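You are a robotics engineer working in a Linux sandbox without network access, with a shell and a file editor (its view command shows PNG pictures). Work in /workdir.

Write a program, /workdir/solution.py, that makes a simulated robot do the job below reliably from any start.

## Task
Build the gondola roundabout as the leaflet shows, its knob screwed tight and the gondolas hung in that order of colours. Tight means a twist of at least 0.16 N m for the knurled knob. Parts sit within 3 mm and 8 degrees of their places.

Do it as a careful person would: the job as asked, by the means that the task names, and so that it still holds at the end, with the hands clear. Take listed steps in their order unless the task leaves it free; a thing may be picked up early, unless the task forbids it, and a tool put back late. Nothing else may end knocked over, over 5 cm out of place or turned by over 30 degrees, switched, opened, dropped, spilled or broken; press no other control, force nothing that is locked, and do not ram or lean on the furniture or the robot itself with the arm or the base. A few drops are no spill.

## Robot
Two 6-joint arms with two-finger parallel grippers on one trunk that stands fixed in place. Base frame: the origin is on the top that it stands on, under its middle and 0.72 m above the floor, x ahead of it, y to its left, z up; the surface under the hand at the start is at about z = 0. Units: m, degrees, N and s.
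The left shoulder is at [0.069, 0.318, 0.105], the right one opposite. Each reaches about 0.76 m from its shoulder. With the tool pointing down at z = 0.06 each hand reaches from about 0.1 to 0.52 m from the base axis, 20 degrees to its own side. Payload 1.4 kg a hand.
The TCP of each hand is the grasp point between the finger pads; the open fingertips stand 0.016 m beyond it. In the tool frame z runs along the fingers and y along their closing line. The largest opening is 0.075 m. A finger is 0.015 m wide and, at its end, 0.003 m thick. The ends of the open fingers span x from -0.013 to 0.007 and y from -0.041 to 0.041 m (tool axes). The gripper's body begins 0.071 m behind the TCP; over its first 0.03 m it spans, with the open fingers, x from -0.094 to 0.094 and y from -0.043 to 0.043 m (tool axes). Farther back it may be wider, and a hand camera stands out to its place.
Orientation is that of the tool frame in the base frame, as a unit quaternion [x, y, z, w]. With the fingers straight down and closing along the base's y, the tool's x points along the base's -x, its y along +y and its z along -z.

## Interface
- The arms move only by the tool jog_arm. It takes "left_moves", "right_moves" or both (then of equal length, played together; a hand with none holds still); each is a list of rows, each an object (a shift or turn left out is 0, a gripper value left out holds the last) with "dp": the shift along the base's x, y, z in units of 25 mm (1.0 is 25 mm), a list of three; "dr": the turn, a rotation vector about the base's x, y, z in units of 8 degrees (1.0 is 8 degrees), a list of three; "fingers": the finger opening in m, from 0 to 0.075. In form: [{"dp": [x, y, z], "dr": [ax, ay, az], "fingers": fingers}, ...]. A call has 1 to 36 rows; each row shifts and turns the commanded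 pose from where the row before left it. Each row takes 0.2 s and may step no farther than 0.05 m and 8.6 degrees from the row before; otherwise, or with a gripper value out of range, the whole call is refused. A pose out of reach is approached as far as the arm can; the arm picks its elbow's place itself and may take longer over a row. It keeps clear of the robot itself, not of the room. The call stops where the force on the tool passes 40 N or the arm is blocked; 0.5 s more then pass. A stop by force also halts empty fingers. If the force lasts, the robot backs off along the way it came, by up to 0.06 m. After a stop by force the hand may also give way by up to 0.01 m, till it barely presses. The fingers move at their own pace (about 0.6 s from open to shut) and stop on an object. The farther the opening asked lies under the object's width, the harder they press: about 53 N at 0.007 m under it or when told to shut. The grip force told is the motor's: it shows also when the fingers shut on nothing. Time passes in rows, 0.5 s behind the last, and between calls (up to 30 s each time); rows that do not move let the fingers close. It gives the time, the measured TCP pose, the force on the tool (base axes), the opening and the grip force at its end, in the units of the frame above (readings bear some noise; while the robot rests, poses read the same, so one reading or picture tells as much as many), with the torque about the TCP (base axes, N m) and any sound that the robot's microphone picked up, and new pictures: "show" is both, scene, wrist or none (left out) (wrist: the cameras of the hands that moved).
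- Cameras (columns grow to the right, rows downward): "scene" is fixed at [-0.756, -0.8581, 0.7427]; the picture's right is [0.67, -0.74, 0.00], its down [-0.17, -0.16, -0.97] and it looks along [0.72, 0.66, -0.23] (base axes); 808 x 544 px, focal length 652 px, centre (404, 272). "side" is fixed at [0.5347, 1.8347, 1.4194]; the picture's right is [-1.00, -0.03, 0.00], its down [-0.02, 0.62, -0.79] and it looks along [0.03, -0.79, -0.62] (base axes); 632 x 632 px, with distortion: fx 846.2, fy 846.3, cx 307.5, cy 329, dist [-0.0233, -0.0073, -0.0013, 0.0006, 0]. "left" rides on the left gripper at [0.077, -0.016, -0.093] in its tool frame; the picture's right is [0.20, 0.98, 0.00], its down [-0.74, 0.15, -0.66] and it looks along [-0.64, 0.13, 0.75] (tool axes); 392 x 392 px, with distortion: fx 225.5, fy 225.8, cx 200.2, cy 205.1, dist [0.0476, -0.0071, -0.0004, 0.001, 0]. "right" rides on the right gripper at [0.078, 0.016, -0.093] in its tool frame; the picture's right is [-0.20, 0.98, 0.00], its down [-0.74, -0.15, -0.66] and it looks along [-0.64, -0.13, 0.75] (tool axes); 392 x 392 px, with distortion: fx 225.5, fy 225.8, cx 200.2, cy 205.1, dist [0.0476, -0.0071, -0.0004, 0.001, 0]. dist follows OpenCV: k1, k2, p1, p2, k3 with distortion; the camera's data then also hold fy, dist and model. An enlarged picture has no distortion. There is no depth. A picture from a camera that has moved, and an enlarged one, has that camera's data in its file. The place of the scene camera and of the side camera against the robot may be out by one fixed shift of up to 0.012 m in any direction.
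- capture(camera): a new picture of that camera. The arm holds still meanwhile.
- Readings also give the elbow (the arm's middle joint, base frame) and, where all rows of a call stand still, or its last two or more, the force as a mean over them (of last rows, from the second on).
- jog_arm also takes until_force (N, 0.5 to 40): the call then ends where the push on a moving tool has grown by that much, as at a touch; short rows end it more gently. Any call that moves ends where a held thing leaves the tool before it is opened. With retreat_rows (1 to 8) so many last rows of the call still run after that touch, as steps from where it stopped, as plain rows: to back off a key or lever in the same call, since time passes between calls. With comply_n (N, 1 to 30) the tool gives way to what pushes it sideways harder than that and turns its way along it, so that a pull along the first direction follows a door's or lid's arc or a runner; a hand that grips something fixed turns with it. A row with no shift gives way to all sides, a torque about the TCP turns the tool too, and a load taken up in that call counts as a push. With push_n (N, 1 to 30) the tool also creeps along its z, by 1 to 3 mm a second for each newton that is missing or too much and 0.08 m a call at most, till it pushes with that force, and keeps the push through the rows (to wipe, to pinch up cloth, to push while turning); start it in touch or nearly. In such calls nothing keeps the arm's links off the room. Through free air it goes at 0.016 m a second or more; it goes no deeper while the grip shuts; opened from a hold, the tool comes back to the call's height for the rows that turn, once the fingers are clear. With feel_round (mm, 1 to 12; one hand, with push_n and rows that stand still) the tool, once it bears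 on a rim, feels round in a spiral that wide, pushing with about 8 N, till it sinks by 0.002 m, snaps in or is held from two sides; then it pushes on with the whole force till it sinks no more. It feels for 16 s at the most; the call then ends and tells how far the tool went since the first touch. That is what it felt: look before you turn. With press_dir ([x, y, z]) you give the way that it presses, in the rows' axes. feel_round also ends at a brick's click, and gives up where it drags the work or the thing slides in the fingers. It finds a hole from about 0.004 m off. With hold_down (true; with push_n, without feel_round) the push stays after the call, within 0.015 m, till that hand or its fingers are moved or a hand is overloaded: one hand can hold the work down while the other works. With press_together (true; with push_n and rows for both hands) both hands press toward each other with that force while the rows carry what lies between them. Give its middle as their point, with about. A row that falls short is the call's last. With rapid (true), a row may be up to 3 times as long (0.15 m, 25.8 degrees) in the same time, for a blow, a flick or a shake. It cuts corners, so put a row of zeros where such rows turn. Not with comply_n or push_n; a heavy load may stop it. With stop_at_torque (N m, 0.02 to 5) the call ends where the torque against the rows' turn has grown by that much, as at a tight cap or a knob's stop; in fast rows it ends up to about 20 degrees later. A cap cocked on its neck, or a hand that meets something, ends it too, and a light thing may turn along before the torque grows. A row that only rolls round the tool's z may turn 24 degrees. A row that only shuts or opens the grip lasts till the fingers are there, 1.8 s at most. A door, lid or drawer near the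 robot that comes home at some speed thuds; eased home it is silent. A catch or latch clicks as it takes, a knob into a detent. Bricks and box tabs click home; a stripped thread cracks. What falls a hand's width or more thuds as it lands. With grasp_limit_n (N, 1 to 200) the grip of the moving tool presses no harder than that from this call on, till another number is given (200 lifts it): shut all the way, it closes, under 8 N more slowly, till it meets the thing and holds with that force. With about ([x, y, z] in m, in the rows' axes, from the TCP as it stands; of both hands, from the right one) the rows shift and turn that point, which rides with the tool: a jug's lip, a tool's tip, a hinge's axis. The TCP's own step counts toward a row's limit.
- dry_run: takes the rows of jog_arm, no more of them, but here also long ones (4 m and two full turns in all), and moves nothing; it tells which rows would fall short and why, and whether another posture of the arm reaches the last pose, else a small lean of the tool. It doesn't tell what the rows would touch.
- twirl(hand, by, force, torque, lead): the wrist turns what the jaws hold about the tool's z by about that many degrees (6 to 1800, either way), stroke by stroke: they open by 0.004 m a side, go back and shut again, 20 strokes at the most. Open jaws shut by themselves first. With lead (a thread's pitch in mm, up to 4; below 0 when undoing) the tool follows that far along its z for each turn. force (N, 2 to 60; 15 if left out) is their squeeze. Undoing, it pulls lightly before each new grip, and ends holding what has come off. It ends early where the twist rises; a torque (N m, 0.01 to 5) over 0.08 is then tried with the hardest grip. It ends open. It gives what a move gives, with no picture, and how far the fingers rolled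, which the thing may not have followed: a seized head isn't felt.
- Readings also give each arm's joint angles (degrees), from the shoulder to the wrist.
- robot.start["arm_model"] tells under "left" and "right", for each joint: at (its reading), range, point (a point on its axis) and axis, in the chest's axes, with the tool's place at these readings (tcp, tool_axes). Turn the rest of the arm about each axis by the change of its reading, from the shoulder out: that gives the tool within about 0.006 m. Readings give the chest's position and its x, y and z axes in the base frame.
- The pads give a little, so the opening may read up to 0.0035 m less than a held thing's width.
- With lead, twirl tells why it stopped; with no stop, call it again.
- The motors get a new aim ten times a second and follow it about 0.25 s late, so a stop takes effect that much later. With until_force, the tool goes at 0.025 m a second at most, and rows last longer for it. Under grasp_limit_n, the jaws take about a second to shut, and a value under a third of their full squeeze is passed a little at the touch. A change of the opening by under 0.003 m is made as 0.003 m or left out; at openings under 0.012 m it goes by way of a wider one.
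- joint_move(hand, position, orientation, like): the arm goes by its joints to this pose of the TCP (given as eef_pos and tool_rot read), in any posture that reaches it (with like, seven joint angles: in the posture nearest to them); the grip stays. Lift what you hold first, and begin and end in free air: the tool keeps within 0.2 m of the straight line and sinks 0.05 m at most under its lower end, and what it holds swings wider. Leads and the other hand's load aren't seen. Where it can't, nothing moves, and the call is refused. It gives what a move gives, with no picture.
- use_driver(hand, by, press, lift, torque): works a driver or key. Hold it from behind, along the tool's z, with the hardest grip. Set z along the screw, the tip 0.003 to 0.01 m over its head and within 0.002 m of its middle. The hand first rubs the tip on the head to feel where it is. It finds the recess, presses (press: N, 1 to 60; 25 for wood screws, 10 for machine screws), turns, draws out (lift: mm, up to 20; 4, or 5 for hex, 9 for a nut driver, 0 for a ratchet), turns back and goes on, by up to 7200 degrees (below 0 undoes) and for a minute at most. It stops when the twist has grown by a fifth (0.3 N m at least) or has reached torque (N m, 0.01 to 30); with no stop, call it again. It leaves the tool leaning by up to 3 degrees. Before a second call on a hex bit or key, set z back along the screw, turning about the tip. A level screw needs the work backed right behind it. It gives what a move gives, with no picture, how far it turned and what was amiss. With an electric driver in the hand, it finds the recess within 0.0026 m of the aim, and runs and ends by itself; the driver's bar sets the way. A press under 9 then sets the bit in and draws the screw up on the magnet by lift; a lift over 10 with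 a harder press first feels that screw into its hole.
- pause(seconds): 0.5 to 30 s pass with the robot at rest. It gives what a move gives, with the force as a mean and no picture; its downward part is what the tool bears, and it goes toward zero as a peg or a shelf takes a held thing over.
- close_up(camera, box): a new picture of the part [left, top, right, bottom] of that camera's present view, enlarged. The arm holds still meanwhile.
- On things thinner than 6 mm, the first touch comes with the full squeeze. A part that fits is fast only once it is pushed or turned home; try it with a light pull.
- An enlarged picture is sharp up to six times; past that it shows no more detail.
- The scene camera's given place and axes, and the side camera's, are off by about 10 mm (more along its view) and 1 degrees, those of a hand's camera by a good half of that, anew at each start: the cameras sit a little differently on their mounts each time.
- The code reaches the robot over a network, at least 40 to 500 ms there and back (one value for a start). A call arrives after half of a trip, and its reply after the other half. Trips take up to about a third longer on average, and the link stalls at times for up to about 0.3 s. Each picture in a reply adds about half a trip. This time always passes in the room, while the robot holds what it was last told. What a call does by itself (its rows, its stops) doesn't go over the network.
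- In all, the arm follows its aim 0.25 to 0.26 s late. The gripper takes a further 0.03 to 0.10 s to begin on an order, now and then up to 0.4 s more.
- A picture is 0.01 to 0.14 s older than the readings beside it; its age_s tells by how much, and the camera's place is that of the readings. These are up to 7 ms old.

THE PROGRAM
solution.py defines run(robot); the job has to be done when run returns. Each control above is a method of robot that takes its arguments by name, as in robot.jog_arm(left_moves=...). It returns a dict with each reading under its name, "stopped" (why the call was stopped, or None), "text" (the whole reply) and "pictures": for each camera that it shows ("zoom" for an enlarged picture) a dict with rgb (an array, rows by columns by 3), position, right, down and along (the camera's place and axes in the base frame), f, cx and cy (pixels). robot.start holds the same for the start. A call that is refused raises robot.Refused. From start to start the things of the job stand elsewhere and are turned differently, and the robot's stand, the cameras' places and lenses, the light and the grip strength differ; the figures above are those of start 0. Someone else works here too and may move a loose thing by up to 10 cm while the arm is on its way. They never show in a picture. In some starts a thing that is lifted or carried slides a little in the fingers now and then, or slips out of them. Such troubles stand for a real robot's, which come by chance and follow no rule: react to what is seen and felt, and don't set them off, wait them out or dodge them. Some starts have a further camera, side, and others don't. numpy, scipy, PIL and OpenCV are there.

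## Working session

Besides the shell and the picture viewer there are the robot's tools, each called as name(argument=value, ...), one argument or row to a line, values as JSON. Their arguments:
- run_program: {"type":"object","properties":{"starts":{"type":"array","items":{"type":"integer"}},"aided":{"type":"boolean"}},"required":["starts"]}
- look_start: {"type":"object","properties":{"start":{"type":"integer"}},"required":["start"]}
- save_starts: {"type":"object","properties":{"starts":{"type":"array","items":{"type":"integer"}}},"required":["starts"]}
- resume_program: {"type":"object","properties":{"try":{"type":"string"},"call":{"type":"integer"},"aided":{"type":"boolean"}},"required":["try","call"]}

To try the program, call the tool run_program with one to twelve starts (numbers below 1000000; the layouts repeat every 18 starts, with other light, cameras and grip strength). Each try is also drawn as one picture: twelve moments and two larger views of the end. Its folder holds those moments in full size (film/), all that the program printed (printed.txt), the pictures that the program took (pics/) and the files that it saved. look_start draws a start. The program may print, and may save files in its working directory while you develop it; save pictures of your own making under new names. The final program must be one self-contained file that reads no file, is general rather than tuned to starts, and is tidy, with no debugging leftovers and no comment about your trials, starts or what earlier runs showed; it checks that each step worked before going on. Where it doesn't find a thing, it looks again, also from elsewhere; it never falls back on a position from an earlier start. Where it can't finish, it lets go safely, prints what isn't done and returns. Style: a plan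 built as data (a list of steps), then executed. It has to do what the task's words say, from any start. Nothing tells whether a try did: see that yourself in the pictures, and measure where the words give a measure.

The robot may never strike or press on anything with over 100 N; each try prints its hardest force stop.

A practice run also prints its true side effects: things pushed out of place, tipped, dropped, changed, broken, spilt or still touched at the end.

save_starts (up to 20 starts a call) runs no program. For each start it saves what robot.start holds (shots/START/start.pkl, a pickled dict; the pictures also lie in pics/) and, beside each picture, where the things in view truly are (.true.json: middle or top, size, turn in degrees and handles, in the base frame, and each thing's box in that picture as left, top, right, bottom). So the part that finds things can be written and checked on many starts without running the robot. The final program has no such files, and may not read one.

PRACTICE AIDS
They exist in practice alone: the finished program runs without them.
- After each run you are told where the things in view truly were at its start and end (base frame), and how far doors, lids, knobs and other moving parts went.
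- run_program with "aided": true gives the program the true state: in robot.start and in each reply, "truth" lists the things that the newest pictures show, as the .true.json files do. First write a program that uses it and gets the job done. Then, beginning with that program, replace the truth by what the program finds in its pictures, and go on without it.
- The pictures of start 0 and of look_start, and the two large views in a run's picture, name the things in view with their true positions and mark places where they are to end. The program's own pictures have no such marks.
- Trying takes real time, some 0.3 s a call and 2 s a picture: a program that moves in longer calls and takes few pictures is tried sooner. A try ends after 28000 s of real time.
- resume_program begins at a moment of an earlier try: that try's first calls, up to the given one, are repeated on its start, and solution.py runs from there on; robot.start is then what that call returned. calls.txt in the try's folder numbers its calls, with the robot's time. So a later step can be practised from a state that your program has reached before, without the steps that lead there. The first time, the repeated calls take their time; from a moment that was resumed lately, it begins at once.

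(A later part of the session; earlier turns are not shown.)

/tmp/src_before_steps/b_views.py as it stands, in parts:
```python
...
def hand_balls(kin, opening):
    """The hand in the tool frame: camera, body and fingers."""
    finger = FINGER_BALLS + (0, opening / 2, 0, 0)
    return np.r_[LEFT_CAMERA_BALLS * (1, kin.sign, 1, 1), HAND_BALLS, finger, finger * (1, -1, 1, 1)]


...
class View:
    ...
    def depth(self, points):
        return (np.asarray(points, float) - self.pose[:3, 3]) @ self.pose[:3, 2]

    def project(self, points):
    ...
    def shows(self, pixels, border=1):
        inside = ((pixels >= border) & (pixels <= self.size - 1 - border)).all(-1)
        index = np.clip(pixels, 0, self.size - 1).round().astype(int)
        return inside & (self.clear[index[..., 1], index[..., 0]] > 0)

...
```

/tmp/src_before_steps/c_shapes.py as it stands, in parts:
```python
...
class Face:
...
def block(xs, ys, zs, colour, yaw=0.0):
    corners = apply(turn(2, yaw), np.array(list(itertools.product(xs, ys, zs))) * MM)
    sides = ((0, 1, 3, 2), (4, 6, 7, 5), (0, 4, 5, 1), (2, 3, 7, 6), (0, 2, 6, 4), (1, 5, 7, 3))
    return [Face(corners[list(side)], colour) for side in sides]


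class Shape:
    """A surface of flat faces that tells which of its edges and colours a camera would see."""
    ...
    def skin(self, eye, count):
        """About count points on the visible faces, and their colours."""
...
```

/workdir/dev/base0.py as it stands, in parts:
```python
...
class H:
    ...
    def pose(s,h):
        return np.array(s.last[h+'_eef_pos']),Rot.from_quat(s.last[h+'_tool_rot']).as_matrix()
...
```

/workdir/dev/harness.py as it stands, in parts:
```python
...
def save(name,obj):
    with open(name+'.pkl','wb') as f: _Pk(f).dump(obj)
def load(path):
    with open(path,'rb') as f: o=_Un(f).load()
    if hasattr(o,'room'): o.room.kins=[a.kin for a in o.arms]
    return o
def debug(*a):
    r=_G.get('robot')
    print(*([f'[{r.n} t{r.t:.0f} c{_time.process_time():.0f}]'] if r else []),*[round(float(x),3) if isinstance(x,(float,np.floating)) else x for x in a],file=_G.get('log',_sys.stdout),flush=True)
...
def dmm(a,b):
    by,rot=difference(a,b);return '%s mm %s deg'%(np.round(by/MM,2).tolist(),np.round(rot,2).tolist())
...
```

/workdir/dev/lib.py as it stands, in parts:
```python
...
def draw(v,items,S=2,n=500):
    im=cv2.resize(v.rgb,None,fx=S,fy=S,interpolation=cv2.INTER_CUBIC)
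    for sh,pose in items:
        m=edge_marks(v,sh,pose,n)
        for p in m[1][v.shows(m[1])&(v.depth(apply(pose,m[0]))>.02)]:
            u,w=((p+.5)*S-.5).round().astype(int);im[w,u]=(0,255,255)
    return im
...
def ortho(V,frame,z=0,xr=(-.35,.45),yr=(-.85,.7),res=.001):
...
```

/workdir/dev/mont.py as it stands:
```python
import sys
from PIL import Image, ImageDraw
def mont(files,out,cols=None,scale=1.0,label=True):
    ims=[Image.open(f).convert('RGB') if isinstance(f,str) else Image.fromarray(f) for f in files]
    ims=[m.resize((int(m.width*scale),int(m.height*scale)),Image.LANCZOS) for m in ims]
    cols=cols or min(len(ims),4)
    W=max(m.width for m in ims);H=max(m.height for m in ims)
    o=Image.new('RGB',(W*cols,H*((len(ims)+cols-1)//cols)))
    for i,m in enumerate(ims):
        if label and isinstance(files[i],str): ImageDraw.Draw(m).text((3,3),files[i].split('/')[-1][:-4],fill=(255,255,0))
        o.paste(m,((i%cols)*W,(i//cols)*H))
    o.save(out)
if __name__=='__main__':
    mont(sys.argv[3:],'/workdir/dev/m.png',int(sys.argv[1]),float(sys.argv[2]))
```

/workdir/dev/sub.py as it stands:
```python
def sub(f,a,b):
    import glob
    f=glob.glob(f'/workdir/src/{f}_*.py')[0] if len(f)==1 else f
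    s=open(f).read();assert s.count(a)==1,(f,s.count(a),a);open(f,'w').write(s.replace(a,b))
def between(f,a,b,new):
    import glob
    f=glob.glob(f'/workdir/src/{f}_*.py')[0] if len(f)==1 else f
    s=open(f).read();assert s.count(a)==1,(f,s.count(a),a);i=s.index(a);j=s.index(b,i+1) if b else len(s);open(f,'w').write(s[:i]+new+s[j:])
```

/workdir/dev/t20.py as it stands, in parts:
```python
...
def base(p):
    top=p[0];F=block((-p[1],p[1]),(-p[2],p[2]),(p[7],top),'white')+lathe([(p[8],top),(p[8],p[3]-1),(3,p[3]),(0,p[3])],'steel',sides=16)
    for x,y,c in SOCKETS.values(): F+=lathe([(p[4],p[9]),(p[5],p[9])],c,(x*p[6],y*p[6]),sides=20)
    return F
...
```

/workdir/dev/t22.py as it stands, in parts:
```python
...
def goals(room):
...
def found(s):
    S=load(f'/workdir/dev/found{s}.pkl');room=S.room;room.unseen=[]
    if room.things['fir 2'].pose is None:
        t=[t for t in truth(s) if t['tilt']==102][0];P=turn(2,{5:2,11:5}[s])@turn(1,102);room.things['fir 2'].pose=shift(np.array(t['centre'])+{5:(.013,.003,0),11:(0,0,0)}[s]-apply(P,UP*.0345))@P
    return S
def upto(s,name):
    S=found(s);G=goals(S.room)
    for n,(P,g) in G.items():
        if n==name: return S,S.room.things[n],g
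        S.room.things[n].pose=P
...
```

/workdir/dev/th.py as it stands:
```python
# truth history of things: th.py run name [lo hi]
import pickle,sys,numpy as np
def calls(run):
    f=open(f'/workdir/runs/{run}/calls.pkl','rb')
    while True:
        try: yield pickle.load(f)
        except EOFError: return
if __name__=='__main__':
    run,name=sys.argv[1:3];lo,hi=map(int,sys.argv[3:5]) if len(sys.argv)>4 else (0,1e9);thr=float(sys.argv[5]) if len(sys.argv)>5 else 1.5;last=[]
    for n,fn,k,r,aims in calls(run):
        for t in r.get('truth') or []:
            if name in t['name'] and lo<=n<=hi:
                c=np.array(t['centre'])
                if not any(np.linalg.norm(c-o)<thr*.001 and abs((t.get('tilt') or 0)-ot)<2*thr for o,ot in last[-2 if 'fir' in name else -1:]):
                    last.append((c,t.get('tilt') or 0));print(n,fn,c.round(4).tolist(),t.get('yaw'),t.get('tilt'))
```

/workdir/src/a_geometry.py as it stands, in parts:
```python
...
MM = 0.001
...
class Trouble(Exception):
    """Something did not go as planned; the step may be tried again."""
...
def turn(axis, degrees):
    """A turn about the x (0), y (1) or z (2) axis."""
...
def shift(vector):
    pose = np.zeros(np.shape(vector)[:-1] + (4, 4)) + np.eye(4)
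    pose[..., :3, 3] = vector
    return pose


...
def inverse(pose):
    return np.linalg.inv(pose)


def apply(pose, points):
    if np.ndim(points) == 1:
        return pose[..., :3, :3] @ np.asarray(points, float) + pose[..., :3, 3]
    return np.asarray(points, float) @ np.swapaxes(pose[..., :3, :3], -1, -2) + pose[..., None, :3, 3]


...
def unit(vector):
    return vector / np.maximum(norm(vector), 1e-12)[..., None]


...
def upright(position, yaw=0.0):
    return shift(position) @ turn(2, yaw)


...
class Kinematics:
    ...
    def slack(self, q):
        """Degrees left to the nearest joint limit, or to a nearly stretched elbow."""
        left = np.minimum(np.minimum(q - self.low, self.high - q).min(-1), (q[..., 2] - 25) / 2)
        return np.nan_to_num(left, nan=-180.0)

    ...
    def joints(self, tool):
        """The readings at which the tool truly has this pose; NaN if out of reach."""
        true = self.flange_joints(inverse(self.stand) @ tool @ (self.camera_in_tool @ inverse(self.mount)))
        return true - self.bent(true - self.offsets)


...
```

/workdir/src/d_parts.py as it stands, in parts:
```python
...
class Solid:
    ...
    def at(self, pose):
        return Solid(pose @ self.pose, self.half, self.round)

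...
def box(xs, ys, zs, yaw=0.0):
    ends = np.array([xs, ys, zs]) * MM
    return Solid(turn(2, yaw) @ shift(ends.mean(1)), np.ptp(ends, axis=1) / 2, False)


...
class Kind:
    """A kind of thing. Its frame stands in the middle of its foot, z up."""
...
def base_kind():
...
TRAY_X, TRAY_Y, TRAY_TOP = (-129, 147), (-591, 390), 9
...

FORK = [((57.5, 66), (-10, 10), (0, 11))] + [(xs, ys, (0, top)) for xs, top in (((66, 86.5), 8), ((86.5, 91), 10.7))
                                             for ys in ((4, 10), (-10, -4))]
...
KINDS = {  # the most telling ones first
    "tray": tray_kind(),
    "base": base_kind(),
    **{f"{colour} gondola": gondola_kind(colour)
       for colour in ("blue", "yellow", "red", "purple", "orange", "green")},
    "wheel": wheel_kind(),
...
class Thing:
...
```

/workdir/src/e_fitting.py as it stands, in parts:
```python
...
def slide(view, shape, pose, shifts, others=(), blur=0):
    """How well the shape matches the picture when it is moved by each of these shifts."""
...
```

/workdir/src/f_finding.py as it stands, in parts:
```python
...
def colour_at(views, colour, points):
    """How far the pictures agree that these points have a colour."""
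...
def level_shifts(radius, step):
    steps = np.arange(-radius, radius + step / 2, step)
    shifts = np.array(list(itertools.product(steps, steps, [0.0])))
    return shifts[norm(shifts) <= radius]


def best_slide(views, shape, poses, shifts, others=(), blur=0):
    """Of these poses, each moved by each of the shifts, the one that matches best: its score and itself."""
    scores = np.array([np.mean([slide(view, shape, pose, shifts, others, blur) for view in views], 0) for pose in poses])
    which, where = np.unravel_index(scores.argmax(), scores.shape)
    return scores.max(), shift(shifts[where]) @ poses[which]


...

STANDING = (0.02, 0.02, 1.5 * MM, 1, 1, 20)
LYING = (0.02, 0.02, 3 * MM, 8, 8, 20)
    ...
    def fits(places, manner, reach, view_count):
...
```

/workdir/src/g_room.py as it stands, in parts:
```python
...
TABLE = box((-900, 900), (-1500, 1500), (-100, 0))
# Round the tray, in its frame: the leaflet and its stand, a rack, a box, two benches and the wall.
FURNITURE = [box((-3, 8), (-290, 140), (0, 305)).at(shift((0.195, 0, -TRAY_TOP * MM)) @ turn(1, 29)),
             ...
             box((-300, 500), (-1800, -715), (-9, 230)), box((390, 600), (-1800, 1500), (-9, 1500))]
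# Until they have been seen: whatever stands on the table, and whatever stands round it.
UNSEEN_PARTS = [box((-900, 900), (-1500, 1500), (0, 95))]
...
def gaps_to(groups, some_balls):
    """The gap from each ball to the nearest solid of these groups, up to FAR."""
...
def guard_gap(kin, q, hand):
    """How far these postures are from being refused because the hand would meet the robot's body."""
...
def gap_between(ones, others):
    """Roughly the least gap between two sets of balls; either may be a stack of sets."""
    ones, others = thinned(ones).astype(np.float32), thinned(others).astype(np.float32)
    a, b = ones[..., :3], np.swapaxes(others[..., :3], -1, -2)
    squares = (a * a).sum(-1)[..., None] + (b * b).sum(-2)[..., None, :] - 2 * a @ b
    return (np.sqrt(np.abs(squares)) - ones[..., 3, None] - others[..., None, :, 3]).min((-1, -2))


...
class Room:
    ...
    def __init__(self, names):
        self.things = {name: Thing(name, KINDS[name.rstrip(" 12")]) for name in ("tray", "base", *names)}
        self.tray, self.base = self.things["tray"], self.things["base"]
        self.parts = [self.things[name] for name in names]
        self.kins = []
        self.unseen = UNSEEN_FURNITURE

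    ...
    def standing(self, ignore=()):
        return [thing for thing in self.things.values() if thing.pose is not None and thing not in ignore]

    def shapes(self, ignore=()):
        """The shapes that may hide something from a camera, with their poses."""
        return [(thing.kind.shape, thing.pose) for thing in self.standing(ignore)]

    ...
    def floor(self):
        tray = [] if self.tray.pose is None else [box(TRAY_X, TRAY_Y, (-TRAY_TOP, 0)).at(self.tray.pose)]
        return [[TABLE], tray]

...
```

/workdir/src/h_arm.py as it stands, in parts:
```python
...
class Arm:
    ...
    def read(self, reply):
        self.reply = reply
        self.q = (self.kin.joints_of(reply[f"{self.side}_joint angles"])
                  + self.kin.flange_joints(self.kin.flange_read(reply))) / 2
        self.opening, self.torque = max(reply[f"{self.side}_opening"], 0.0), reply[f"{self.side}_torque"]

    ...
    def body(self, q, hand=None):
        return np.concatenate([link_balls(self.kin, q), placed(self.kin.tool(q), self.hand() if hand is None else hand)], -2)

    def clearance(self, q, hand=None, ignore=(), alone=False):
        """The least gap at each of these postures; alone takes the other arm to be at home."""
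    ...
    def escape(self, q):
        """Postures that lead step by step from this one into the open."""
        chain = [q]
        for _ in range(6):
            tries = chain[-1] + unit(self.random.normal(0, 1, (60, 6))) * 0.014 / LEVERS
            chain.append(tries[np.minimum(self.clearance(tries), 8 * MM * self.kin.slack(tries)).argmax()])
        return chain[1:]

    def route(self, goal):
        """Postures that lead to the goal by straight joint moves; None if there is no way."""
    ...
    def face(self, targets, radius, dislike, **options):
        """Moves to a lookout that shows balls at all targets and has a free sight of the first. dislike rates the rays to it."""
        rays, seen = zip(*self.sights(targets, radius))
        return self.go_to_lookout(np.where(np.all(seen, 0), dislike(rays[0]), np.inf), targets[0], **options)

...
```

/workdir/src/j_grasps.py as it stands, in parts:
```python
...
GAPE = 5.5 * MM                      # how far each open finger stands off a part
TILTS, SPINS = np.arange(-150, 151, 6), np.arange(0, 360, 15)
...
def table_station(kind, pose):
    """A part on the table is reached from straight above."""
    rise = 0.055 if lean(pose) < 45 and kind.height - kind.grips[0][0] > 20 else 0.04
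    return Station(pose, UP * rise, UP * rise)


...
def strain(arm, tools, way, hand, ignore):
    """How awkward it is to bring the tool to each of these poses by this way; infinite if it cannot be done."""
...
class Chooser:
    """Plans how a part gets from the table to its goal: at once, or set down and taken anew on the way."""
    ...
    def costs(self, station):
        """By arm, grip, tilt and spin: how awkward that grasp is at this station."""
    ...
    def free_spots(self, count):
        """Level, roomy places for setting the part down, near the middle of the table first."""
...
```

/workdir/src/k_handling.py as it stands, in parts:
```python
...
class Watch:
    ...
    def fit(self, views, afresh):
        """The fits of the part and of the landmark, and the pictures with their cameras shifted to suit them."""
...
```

```bash
cd /workdir/dev && cat > t36.py <<'E'
from t22 import *
def why(arm,tool,way,width,part):
    room=arm.room;q=arm.kin.joints(shift(way)@tool);sl=arm.kin.slack(q).min()
    if sl<2: return 'slack%.0f'%sl
    hand=hand_balls(arm.kin,width+2*GAPE);b=arm.body(q,hand)[:,3:]
    G={t.name:gaps_to([t.solids],b) for t in room.standing([part])};G.update({'fix%d'%(i-7):gaps_to([[s]],b) for i,s in enumerate(room.fixtures)});G['floor']=gaps_to(room.floor(),b)+8*MM*(b[...,3]<4*MM)
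    k=min(G,key=lambda k:G[k].min());return '%s %.0f b%d'%(k,G[k].min()/MM,G[k].min(0).argmin()-11)+(' guard' if guard_gap(arm.kin,q,hand).min()<0 else '')
for s,n,g in ((1,'orange gondola',1),(2,'purple gondola',1),(6,'red gondola',1),(17,'blue gondola',1),(4,'red gondola',1),(14,'fir 2',0),(5,'fir 2',0),(11,'fir 2',0)):
    S,p,_=upto(s,n);C=Chooser(S.room,S.arms,p);st=table_station(p.kind,p.pose);o=[]
    for i,t in enumerate(TILTS):
        if t in (78,90,102,114,126,138):
            tools=p.pose@C.tools[g,i];j=(np.abs(tools[:,2,1])+(tools[:,2,2]>0)).argmin();o.append('%d:%s%s'%(t,'' if C.fits[g,i,j] else 'nofit ',why(S.arms[0],tools[j],st.way,C.widths[g,i,j],p)))
    print(s,n,' | '.join(o))
E
python t36.py; python - <<'E'
from lib import *
S=load('found1.pkl');print(len(S.views))
im=ortho(S.views,S.room.tray.pose,0,(-.2,.45),(-.75,.6),.0011);cv2.imwrite('m.png',im[...,::-1])
E
```

```text
1 orange gondola 78:slack-16 | 90:fix2 -26 b7 | 102:fix2 -25 b112 | 114:fix0 -16 b112 | 126:fix0 -8 b82 | 138:fix0 -8 b77
2 purple gondola 78:slack-180 | 90:slack-180 | 102:slack0 | 114:fix0 -8 b112 | 126:fix0 -6 b71 | 138:fix0 -7 b71
6 red gondola 78:slack-180 | 90:slack-180 | 102:slack-180 | 114:slack-180 | 126:slack-180 | 138:floor -3 b6
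17 blue gondola 78:slack-180 | 90:slack-180 | 102:slack-180 | 114:orange gondola -14 b6 | 126:orange gondola -27 b6 | 138:orange gondola -39 b6
4 red gondola 78:slack-180 | 90:slack-180 | 102:slack-180 | 114:purple gondola -2 b74 | 126:purple gondola -1 b71 | 138:floor -2 b6
14 fir 2 78:slack-180 | 90:slack-180 | 102:slack-180 | 114:fix5 -21 b-1 | 126:fix5 1 b112 | 138:orange gondola 0 b6
5 fir 2 78:slack-180 | 90:slack-180 | 102:slack-4 | 114:fix2 -28 b113 | 126:fix0 -21 b11 | 138:fix1 -18 b74
11 fir 2 78:slack-180 | 90:slack-180 | 102:slack-180 | 114:slack-180 | 126:floor 15 b27 | 138:tray 15 b6
33
```

View /workdir/dev/m.png

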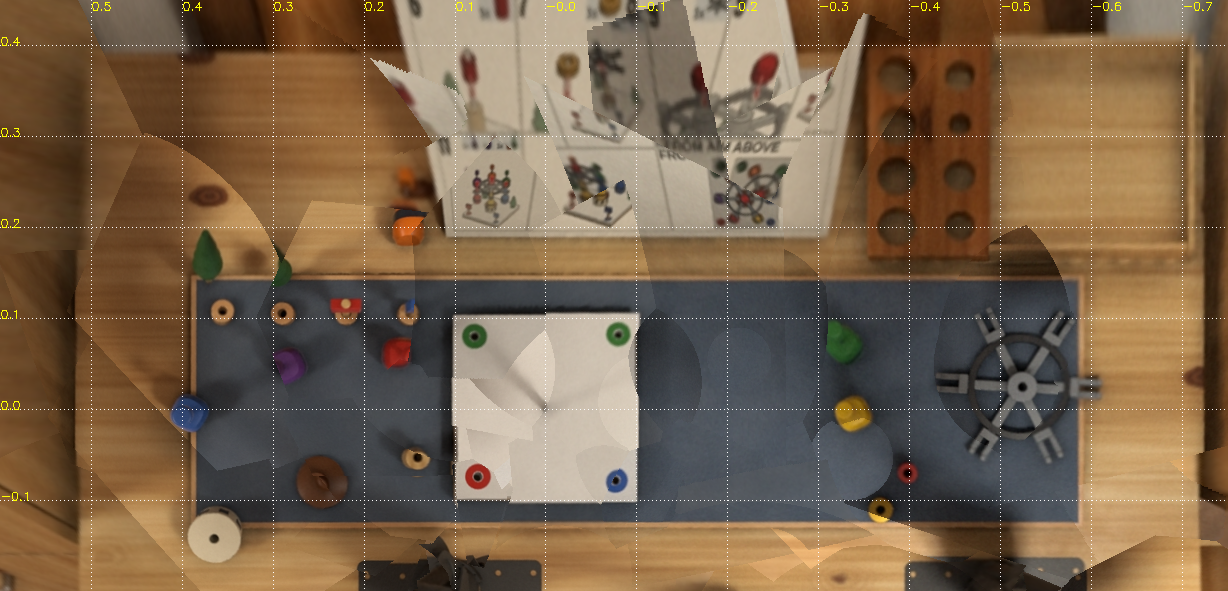

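```bash
cd /workdir/dev && python - <<'E'
from lib import *
ims=[]
for s in range(18):
    S=load(f'found{s}.pkl')
    im=ortho(S.views,S.room.tray.pose,0,(.15,.215),(-.8,.62),.0011);cv2.putText(im,str(s),(40,45),0,.6,(0,255,255),2);ims.append(im)
cv2.imwrite('m.png',np.vstack(ims)[...,::-1])
E
```

```text
(no output)
```

View /workdir/dev/m.png

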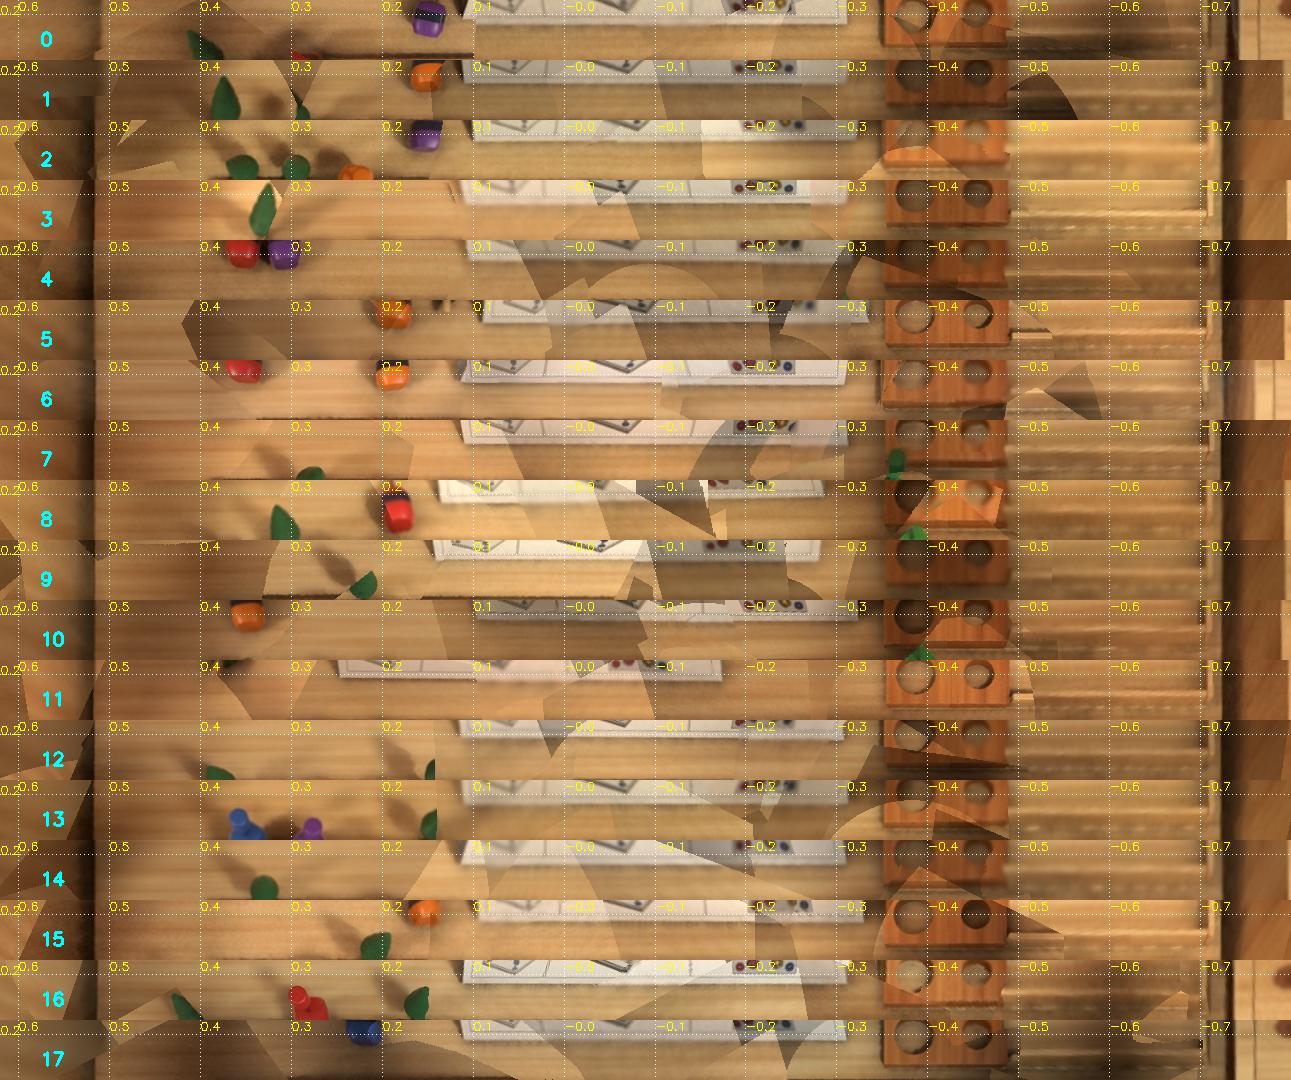

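```bash
cd /workdir/dev && python - <<'E'
from lib import *
ims=[]
for s in (11,5,1):
    S=load(f'found{s}.pkl');T=S.room.tray.pose;y={11:248,5:88,1:110}[s]
    c=apply(T,np.array((260,y,60))*MM)
    V=[v for v in S.views if v.depth(c)>.05 and v.shows(v.project(c),60)];V.sort(key=lambda v:-unit(v.pose[:3,3]-c)[1])
    v=V[0];sh=Shape(block((0,3),(-210,210),(0,297),'white'),360);P=T@shift((.19,y*MM-.21,-.009))@turn(1,30)
    f=fit(S.views,sh,P,(.02,.02,.003,1,3,1),S.room.shapes(),tolerance=4*MM,count=600);print(s,f.edges,f.colour,dmm(T,f.pose))
    ims.append(cv2.resize(draw(v,[(sh,f.pose)],2),(520,520))[::-1,::-1])
cv2.imwrite('m.png',np.hstack(ims)[...,::-1])
E
```

```text
11 0.6601466563027971 0.6596389891696751 [193.98, 35.42, -9.98] mm [0.48, 30.55, -0.61] deg
5 0.8884726782867597 0.7156561085972852 [194.32, -119.9, -3.84] mm [-0.28, 30.62, 0.33] deg
1 0.8759184102261403 0.7157723577235772 [192.78, -100.37, -4.39] mm [0.12, 30.48, 0.12] deg
```

View /workdir/dev/m.png

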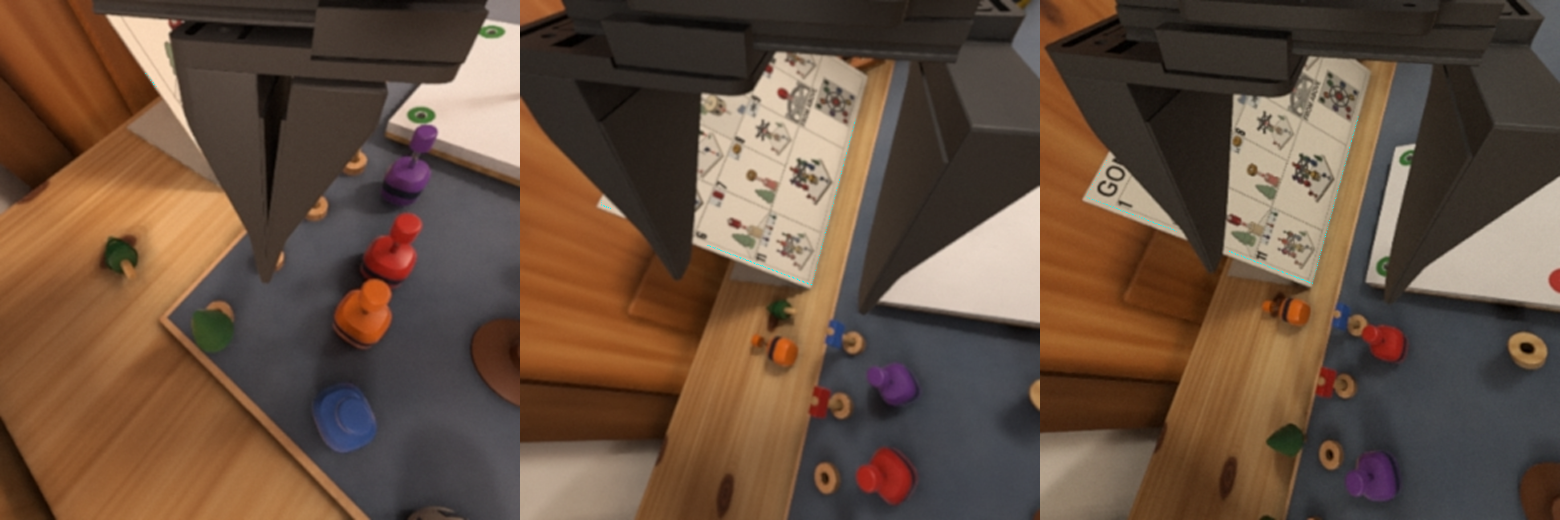

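```bash
cd /workdir/dev
python - <<'E'
from sub import *
sub('d','''FORK = [''','''def leaflet_kind():
    """The leaflet leans back from the front edge of its foot."""
    sheet, leaning = ((0, 3), (-210, 210), (3, 300)), turn(1, 30.5)
    faces = [Face(apply(leaning, face.corners), face.colour) for face in block(*sheet, "white")]
    return Kind(Shape(faces, 360), "white", [box(*sheet).at(leaning), box((0, 150), sheet[1], (0, 4))], 210, 260)


FORK = [''')
sub('d','''    "base": base_kind(),
''','''    "leaflet": leaflet_kind(),
    "base": base_kind(),
''')
between('g','# Round the tray, in its frame','# Until they have','''# Round the tray, in its frame: a rack beside a box, two benches and the wall.
FURNITURE = [box((160, 400), (-715, -346), (-9, 40)), box((-130, 500), (522, 1500), (-9, 185)),
             box((-300, 500), (-1800, -718), (-9, 230)), box((390, 600), (-1800, 1500), (-9, 1500))]
''')
sub('g','''("tray", "base", *names)}
        self.tray, self.base = self.things["tray"], self.things["base"]
        self.parts = [self.things[name] for name in names]
''','''("tray", "leaflet", "base", *names)}
        self.tray, self.leaflet, self.base, *self.parts = self.things.values()
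''')
sub('f','''STANDING = (''','''def locate_leaflet(views, tray, others):
    """Finds the leaflet, which stands somewhere along the tray's far side."""
    shape = KINDS["leaflet"].shape
    poses = tray.pose @ shift(np.array([(TRAY_X[1] + 44, y, -TRAY_TOP) for y in range(*TRAY_Y, 6)]) * MM)
    sheet = shape.skin(np.array([-1.0, 0, 0.5]), 300)[0]
    pose = poses[colour_at(views, "white", apply(poses, sheet)).mean(1).argmax()]
    found = max((fit(views, shape, pose @ shift((0, y * MM, 0)), (4 * MM, 0.03, 0.5 * MM, 0.05, 0.05, 1), others,
                     tolerance=6 * MM, count=400) for y in (-25, 0, 25)), key=lambda some: some.edges)
    debug("leaflet", found.edges, found.colour, dmm(tray.pose, found.pose), dmm(pose, found.pose))  # dev
    if found.edges < 0.4:
        raise Trouble("the leaflet was not found")
    return found.pose


STANDING = (''')
E
cat > t37.py <<'E'
from lib import *
for s in range(18):
    S=load(f'found{s}.pkl');r=S.room;t=time.time();print(s,end=' ')
    try: P=locate_leaflet(S.views[:10],r.tray,[(r.base.kind.shape,r.base.pose)])
    except Trouble as e: print(e)
E
python t37.py
```

```text
0 leaflet 0.807 0.753 [192.21, -99.44, -8.12] mm [0.01, 0.01, -0.02] deg [0.95, -31.02, -0.31] mm [0.01, 0.01, -0.02] deg
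1 leaflet 0.463 0.741 [191.9, -56.1, -8.21] mm [-0.0, 0.0, -0.01] deg [0.83, -23.26, -0.26] mm [-0.0, 0.0, -0.01] deg
2 leaflet 0.923 0.829 [195.44, -109.84, -7.32] mm [0.04, 0.01, 0.39] deg [3.7, -36.59, 0.07] mm [0.04, 0.01, 0.39] deg
3 leaflet 0.564 0.766 [190.94, -48.15, -8.03] mm [0.01, -0.0, 0.03] deg [0.7, 5.79, -0.19] mm [0.01, -0.0, 0.03] deg
4 leaflet 0.856 0.545 [193.79, -106.4, -7.35] mm [0.03, 0.0, -0.54] deg [3.37, -35.65, 0.4] mm [0.03, 0.0, -0.54] deg
5 leaflet 0.528 0.854 [193.46, -107.37, -7.86] mm [0.03, 0.0, 0.26] deg [1.68, -34.29, 0.24] mm [0.03, 0.0, 0.26] deg
6 leaflet 0.868 0.865 [190.79, -100.32, -7.51] mm [0.01, 0.01, 0.04] deg [0.21, -35.9, 0.36] mm [0.01, 0.01, 0.04] deg
7 leaflet 0.617 0.63 [191.86, -44.99, -7.8] mm [0.01, 0.0, 0.04] deg [0.8, 5.99, -0.08] mm [0.01, 0.0, 0.04] deg
8 leaflet 0.528 0.641 [196.15, -19.39, -9.02] mm [-0.01, 0.0, 0.92] deg [5.04, 7.13, -1.1] mm [-0.01, 0.0, 0.92] deg
9 leaflet 0.538 0.646 [194.59, -12.6, -9.48] mm [-0.01, 0.0, 0.03] deg [3.39, 6.69, -1.01] mm [-0.01, 0.0, 0.03] deg
10 leaflet 0.546 0.754 [195.71, -100.27, -7.73] mm [0.01, -0.0, -0.25] deg [4.59, -31.44, -0.13] mm [0.01, -0.0, -0.25] deg
11 leaflet 0.734 0.626 [196.35, 35.13, -8.13] mm [0.04, -0.01, -0.47] deg [4.85, -20.26, 0.17] mm [0.04, -0.01, -0.47] deg
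12 leaflet 0.591 0.823 [199.33, -85.11, -7.83] mm [0.02, 0.0, -0.21] deg [8.0, -29.0, -0.41] mm [0.02, 0.0, -0.21] deg
13 leaflet 0.548 0.6 [192.26, -45.24, -8.08] mm [0.0, 0.0, -0.03] deg [1.06, 5.2, -0.33] mm [0.0, 0.0, -0.03] deg
14 leaflet 0.58 0.773 [191.7, -47.21, -8.69] mm [0.0, 0.01, 0.05] deg [1.16, 5.6, -0.52] mm [0.0, 0.01, 0.05] deg
15 leaflet 0.836 0.781 [194.3, -116.51, -7.98] mm [-0.0, 0.02, -0.25] deg [3.16, -17.67, -0.18] mm [-0.0, 0.02, -0.25] deg
16 leaflet 0.929 0.866 [192.43, -98.01, -7.79] mm [-0.0, -0.01, -0.04] deg [0.73, -18.57, 0.3] mm [-0.0, -0.01, -0.04] deg
17 leaflet 0.742 0.76 [197.92, -93.56, -10.27] mm [-0.1, 0.04, -0.55] deg [7.1, -29.93, -2.09] mm [-0.1, 0.04, -0.55] deg
```

```bash
cd /workdir/dev && python - <<'E'
from sub import *
between('f','''    poses = tray.pose @ shift(np.array([(TRAY_X[1] + 44''','''    debug("leaflet"''','''    poses = tray.pose @ shift(np.array([(TRAY_X[1] + 46, y, -TRAY_TOP) for y in range(-330, 330, 20)]) * MM)
    pose = best_slide(views, shape, poses, level_shifts(12 * MM, 2 * MM), others, blur=1)[1]
    found = fit(views, shape, pose, (4 * MM, 0.01, 0.5 * MM, 0.05, 0.05, 1), others, tolerance=3 * MM, count=400)
''')
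E
time python t37.py | cut -c1-100
```

```text
0 leaflet 0.807 0.753 [192.22, -99.44, -8.12] mm [0.01, 0.01, -0.02] deg [-3.17, -0.03, -0.35] mm [0
1 leaflet 0.835 0.734 [191.56, -100.61, -7.51] mm [0.09, -0.0, 0.18] deg [-1.56, -4.77, 0.38] mm [0.
2 leaflet 0.923 0.829 [195.45, -109.84, -7.32] mm [0.04, 0.01, 0.39] deg [-0.62, -1.61, 0.01] mm [0.
3 leaflet 0.885 0.788 [189.74, -103.6, -7.42] mm [0.08, 0.01, 0.17] deg [-1.9, -4.63, 0.4] mm [0.08,
4 leaflet 0.856 0.545 [193.79, -106.4, -7.36] mm [0.03, 0.0, -0.54] deg [-0.25, 3.37, 0.37] mm [0.03
5 leaflet 0.846 0.743 [193.38, -120.08, -7.5] mm [0.07, -0.0, 0.42] deg [1.25, -4.02, 0.57] mm [0.07
6 leaflet 0.868 0.865 [190.79, -100.32, -7.51] mm [0.01, 0.01, 0.04] deg [-3.43, 1.12, 0.31] mm [0.0
7 leaflet 0.95 0.69 [191.87, -99.95, -7.69] mm [0.02, 0.02, 0.05] deg [-1.19, -1.97, -0.02] mm [0.02
8 leaflet 0.865 0.697 [196.07, -74.82, -7.55] mm [0.08, -0.01, 1.24] deg [-1.16, -3.31, 0.3] mm [0.0
9 leaflet 0.847 0.745 [194.11, -67.35, -7.6] mm [0.1, -0.01, 0.17] deg [0.47, 0.92, 0.91] mm [0.1, -
10 leaflet 0.908 0.661 [195.81, -112.97, -7.93] mm [0.02, 0.01, -0.19] deg [0.65, -1.14, -0.35] mm [
11 leaflet 0.733 0.625 [196.35, 35.14, -8.08] mm [0.04, -0.01, -0.47] deg [-4.93, -1.24, 0.2] mm [0.
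12 leaflet 0.887 0.705 [198.89, -96.01, -7.19] mm [0.02, 0.01, -0.22] deg [1.4, -2.91, 0.2] mm [0.02
13 leaflet 0.901 0.639 [191.79, -99.55, -7.19] mm [0.03, 0.0, 0.03] deg [-1.58, 3.89, 0.52] mm [0.03
14 leaflet 0.908 0.794 [190.49, -101.93, -7.69] mm [0.0, 0.01, 0.09] deg [0.31, -2.1, 0.45] mm [0.0,
15 leaflet 0.836 0.781 [194.3, -116.5, -7.97] mm [-0.0, 0.02, -0.25] deg [-0.85, -2.67, -0.18] mm [-
16 leaflet 0.929 0.866 [192.43, -98.01, -7.79] mm [-0.0, -0.01, -0.04] deg [0.66, 0.41, 0.26] mm [-0
17 leaflet 0.911 0.762 [195.89, -99.89, -7.69] mm [0.02, 0.0, -0.25] deg [-0.79, 0.75, 0.4] mm [0.02
real	0m35.648s
user	0m35.216s
sys	0m0.404s
```

```bash
cd /workdir/dev && python - <<'E'
from lib import *
for s in range(18):
    S=load(f'found{s}.pkl');r=S.room
    _G=__import__('lib')._G;_G['log']=open('/dev/null','w')
    r.leaflet=Thing('leaflet',KINDS['leaflet'],locate_leaflet(S.views,r.tray,[(r.base.kind.shape,r.base.pose)]));r.things['leaflet']=r.leaflet
    save(f'found{s}',S)
from th import calls
for run,k,ns in (('036_start26','k0438',(437,513,589)),('036_start34','k0549',(555,))):
    B=load(glob.glob(f'../runs/{run}/{k}_step.pkl')[0]);a=B.arms[0]
    for n,fn,kw,r,aims in calls(run):
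        if n in ns:
            for x in B.arms: x.read(r)
            h=a.hand();print(run,n,'guard',(guard_gap(a.kin,aims[:8],h)/MM).round(1),'other',(gap_between(a.body(aims[:8])[:,3:],a.other.body(a.other.q))/MM).round(0),a.q.round(),a.other.q.round())
            b=a.body(aims[3]);o=a.other.body(a.other.q);d=cdist(b[:,:3],o[:,:3])-b[:,3:]-o[:,3];i,j=np.unravel_index(d.argmin(),d.shape);print(d.min(),i,j,b[i],o[j])
E
```

```text
Still running in the background as job /tmp/bash_jobs.1000/d4357bb9336f (pid 7626).
```

```bash
cat /tmp/bash_jobs.1000/d4357bb9336f/std*; ps aux --sort=-%cpu | head -5 | cut -c1-160; free -m; ls -la --time-style=full-iso /workdir/dev/found*.pkl | awk '{print $5,$7,$9}' | cut -c1-70
```

```text
USER       PID %CPU %MEM    VSZ   RSS TTY      STAT START   TIME COMMAND
root      6014  0.8  0.0      0     0 ?        I    09:52   1:41 [kdamond.0]
root         1  0.5  0.3  67220 14404 ?        S<Ll 05:49   2:37 /process_api --firecracker-init --addr 0.0.0.0:2024 --max-ws-buffer-size 32768 --block-local-co
               total        used        free      shared  buff/cache   available
Mem:            3984         678        2880          13         675        3305
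Swap:              0           0           0
23519928 13:12:20.020953517 /workdir/dev/found0.pkl
23151291 13:12:53.380952019 /workdir/dev/found1.pkl
23053943 13:19:04.904935334 /workdir/dev/found10.pkl
22978406 13:19:38.748933815 /workdir/dev/found11.pkl
23459800 13:20:17.356932081 /workdir/dev/found12.pkl
23115986 13:20:51.308930556 /workdir/dev/found13.pkl
23546379 13:21:30.448928798 /workdir/dev/found14.pkl
23429736 07:49:19.833823860 /workdir/dev/found15.pkl
23085358 07:49:54.093822321 /workdir/dev/found16.pkl
22999572 07:50:27.841820806 /workdir/dev/found17.pkl
23539317 13:13:31.972950286 /workdir/dev/found2.pkl
23393040 13:14:17.236948253 /workdir/dev/found3.pkl
22966254 13:14:56.544946488 /workdir/dev/found4.pkl
22823056 13:15:37.200944662 /workdir/dev/found5.pkl
23429114 13:16:21.156942688 /workdir/dev/found6.pkl
23576602 13:17:10.300940481 /workdir/dev/found7.pkl
23029182 13:17:41.744939069 /workdir/dev/found8.pkl
22947875 13:18:19.676937366 /workdir/dev/found9.pkl
```

```bash
cd /workdir/dev && sleep 100; while [ ! -f /tmp/bash_jobs.1000/d4357bb9336f/rc ]; do sleep 3; done; cat /tmp/bash_jobs.1000/d4357bb9336f/std*; python - <<'E'
from sub import *
sub('f','''    scores = np.array([np.mean([slide(view, shape, pose, shifts, others, blur) for view in views], 0) for pose in poses])
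''','''    scores = np.mean([[slide(view, shape, pose, shifts, others, blur) for pose in poses] for view in views], 0)
''')
E
```

```text
036_start26 437 guard [11.  22.5 17.7  5.6  3.3  1.7  0.7  0.3] other [23. 27. 26. 22. 22. 24. 26. 27.] [-75.  50.  57.  47. -36.  54.] [-25. -20.  72.  78.  -0.   0.]
0.02160250355781798 126 0 [ 0.105 -0.234  0.138  0.013] [ 0.061 -0.306  0.136  0.05 ]
036_start26 513 guard [11.9 21.3 16.8  4.8  3.   1.7  0.7  0.4] other [21. 28. 27. 22. 22. 24. 25. 26.] [-75.  50.  57.  46. -35.  53.] [-25. -20.  73.  78.   0.   0.]
0.021817320194438564 126 0 [ 0.105 -0.234  0.135  0.013] [ 0.061 -0.306  0.136  0.05 ]
036_start26 589 guard [13.4 23.9 19.  12.1  3.8  2.1  0.9  0.5] other [23. 27. 27. 24. 22. 24. 25. 26.] [-75.  50.  59.  46. -35.  53.] [-25. -20.  72.  78.   0.   0.]
0.023918916631099213 126 0 [ 0.105 -0.233  0.153  0.013] [ 0.061 -0.306  0.136  0.05 ]
036_start34 555 guard [40.  40.  40.  40.  40.  40.  32.8 27. ] other [51. 48. 38. 33. 47. 44. 55. 67.] [-82. -10.  99.  31.  -6.  -0.] [50. 20. 97. -9. 34. 88.]
0.03324711272882574 33 8 [ 0.138 -0.08   0.325  0.016] [ 0.22  -0.112  0.349  0.042]
```

```bash
cd /workdir/dev && grep -a "no free way" ../runs/036*/log.txt | cut -c1-90; cat > t33.py <<'E'
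from t22 import *
def fix(B,s):
    r=B.room;F_=load(f'/workdir/dev/found{s%18}.pkl').room
    if not hasattr(r,'leaflet'): r.leaflet=r.things['leaflet']=Thing('leaflet',KINDS['leaflet'],r.tray.pose@inverse(F_.tray.pose)@F_.leaflet.pose)
    for a in B.arms: a.shunned=[]
    return B
def what(arm,q):
    room=arm.room;hand=arm.hand();b=arm.body(q)[3:]
    G={t.name:gaps_to([t.solids],b) for t in room.standing()};G.update({'fix%d'%(i-7):gaps_to([[s]],b) for i,s in enumerate(room.fixtures)});G['floor']=gaps_to(room.floor(),b)+8*MM*(b[...,3]<4*MM)
    G['guard']=np.array([guard_gap(arm.kin,q,hand)]);G['other']=np.array([gap_between(b,arm.other.body(arm.other.q))-.025])
    return [(k,round(G[k].min()/MM),int(G[k].argmin()-11)) for k in sorted(G,key=lambda k:G[k].min())[:2]]
def cases():
  for run,k,name in (('036_start28','k1053','blue gondola'),('035_start13','k0717','blue gondola'),*[('036_start19',k,n) for k,n in zip(sys.argv[1:],('knob','red gondola'))]):
    B=fix(load(f'../runs/{run}/{k}_step.pkl'),int(run[9:]));room=B.room;arm=[a for a in B.arms if a.load] or None
    if not arm: print(run,k,'no load',[a.q.round() for a in B.arms],[what(a,a.q) for a in B.arms]);continue
    arm=arm[0];station=goals(room)[name][1]
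    if arm.side=='right': station=table_station(arm.load.kind,upright(next(Chooser(room,B.arms,arm.load).free_spots(1))))
    tools=station.pose@turn(2,np.arange(0,360,5))@inverse(arm.load_in_tool);costs=strain(arm,tools,station.way,hand_balls(arm.kin,arm.opening+.011),[])
    arm.other.q=arm.other.home
    yield run,arm,arm.kin.joints(shift(station.laden)@tools[costs.argmin()])
if __name__=='__main__':
  for run,arm,goal in cases():
    print(run,arm.q.round(),goal.round(),what(arm,arm.q),what(arm,goal))
    q=np.linspace(arm.q,goal,24);t=time.time();print((arm.clearance(q)/MM).round(0),time.time()-t)
    for p in (arm.q,goal): print('  esc',(arm.clearance(np.array(arm.escape(p)))/MM).round())
    t=time.time();r=arm.route(goal);print(r and len(r),time.time()-t)
E
timeout 300 python t33.py $(grep -a "no free way" ../runs/036_start19/log.txt | awk '{printf "k%04d ", substr($1,2)}')
```

```text
../runs/036_start19/log.txt:[493 t1023 c117] TROUBLE the right arm finds no free way
../runs/036_start19/log.txt:[864 t1890 c249] TROUBLE the left arm finds no free way
../runs/036_start28/log.txt:[1053 t2047 c148] TROUBLE the left arm finds no free way
036_start28 [ 15. -14. 121.  39. -10.  10.] [-27.   5.  88.  61. -27.  39.] [('tray', 40, -11), ('base', 40, -11)] [('wheel', 14, 136), ('knob', 24, 6)]
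[ 40.  37.  31.  22.  14.   6.  -4.  -4.  -2.  -1.  -5.  -5.  -6.  -5. -11. -10.  -5.  -3.  -2.   0.   1.   1.   6.  14.] 0.01490640640258789
  esc [40. 40. 40. 40. 40. 40.]
  esc [21. 31. 36. 40. 40. 40.]
None 13.639455556869507
035_start13 [27. 15. 89. 44. -5. 12.] [-43.   6.  85.  62. -17.  34.] [('tray', 27, 169), ('purple gondola', 28, 126)] [('wheel', 15, 132), ('knob', 26, 6)]
[27.  9.  1.  1. 14. 32. 40. 40. 40. 40. 40. 40. 38. 32. 22. 25. 24.  3. -1. -1. 16. 14.  5. 15.] 0.00986480712890625
  esc [40. 40. 40. 40. 40. 40.]
  esc [24. 33. 40. 40. 40. 40.]
None 9.102735996246338
036_start19 [133. -25. 139.  66.   0. -46.] [55. 32. 75. 73.  1. 13.] [('guard', 16, -11), ('fix-1', 35, 6)] [('wheel', 19, 20), ('tray', 40, -11)]
[ 18.  24.  32.  18.   0. -17. -35. -51. -68. -64. -48. -44. -25. -10.   3.  20.  36.  40.  37.  26.  14.  -2.  -5.  19.] 0.00764775276184082
  esc [34. 40. 40. 40. 40. 40.]
  esc [33. 40. 40. 40. 40. 40.]
None 8.822736263275146
036_start19 [ 21. -23. 126.  45. -19.  30.] [-26. -55. 121.  77.   1.  -1.] [('tray', 34, 138), ('wheel', 40, 10)] [('wheel', 14, 130), ('guard', 27, -11)]
[34. 34. 30. 27. 21. 16. 11.  4. -2. -4. -5. -4. -3. -3.  4.  6.  9.  9.  5.  1.  0.  2.  7. 14.] 0.012268781661987305
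  esc [40. 40. 40. 40. 40. 40.]
  esc [25. 28. 30. 34. 40. 40.]
None 11.426482915878296
```

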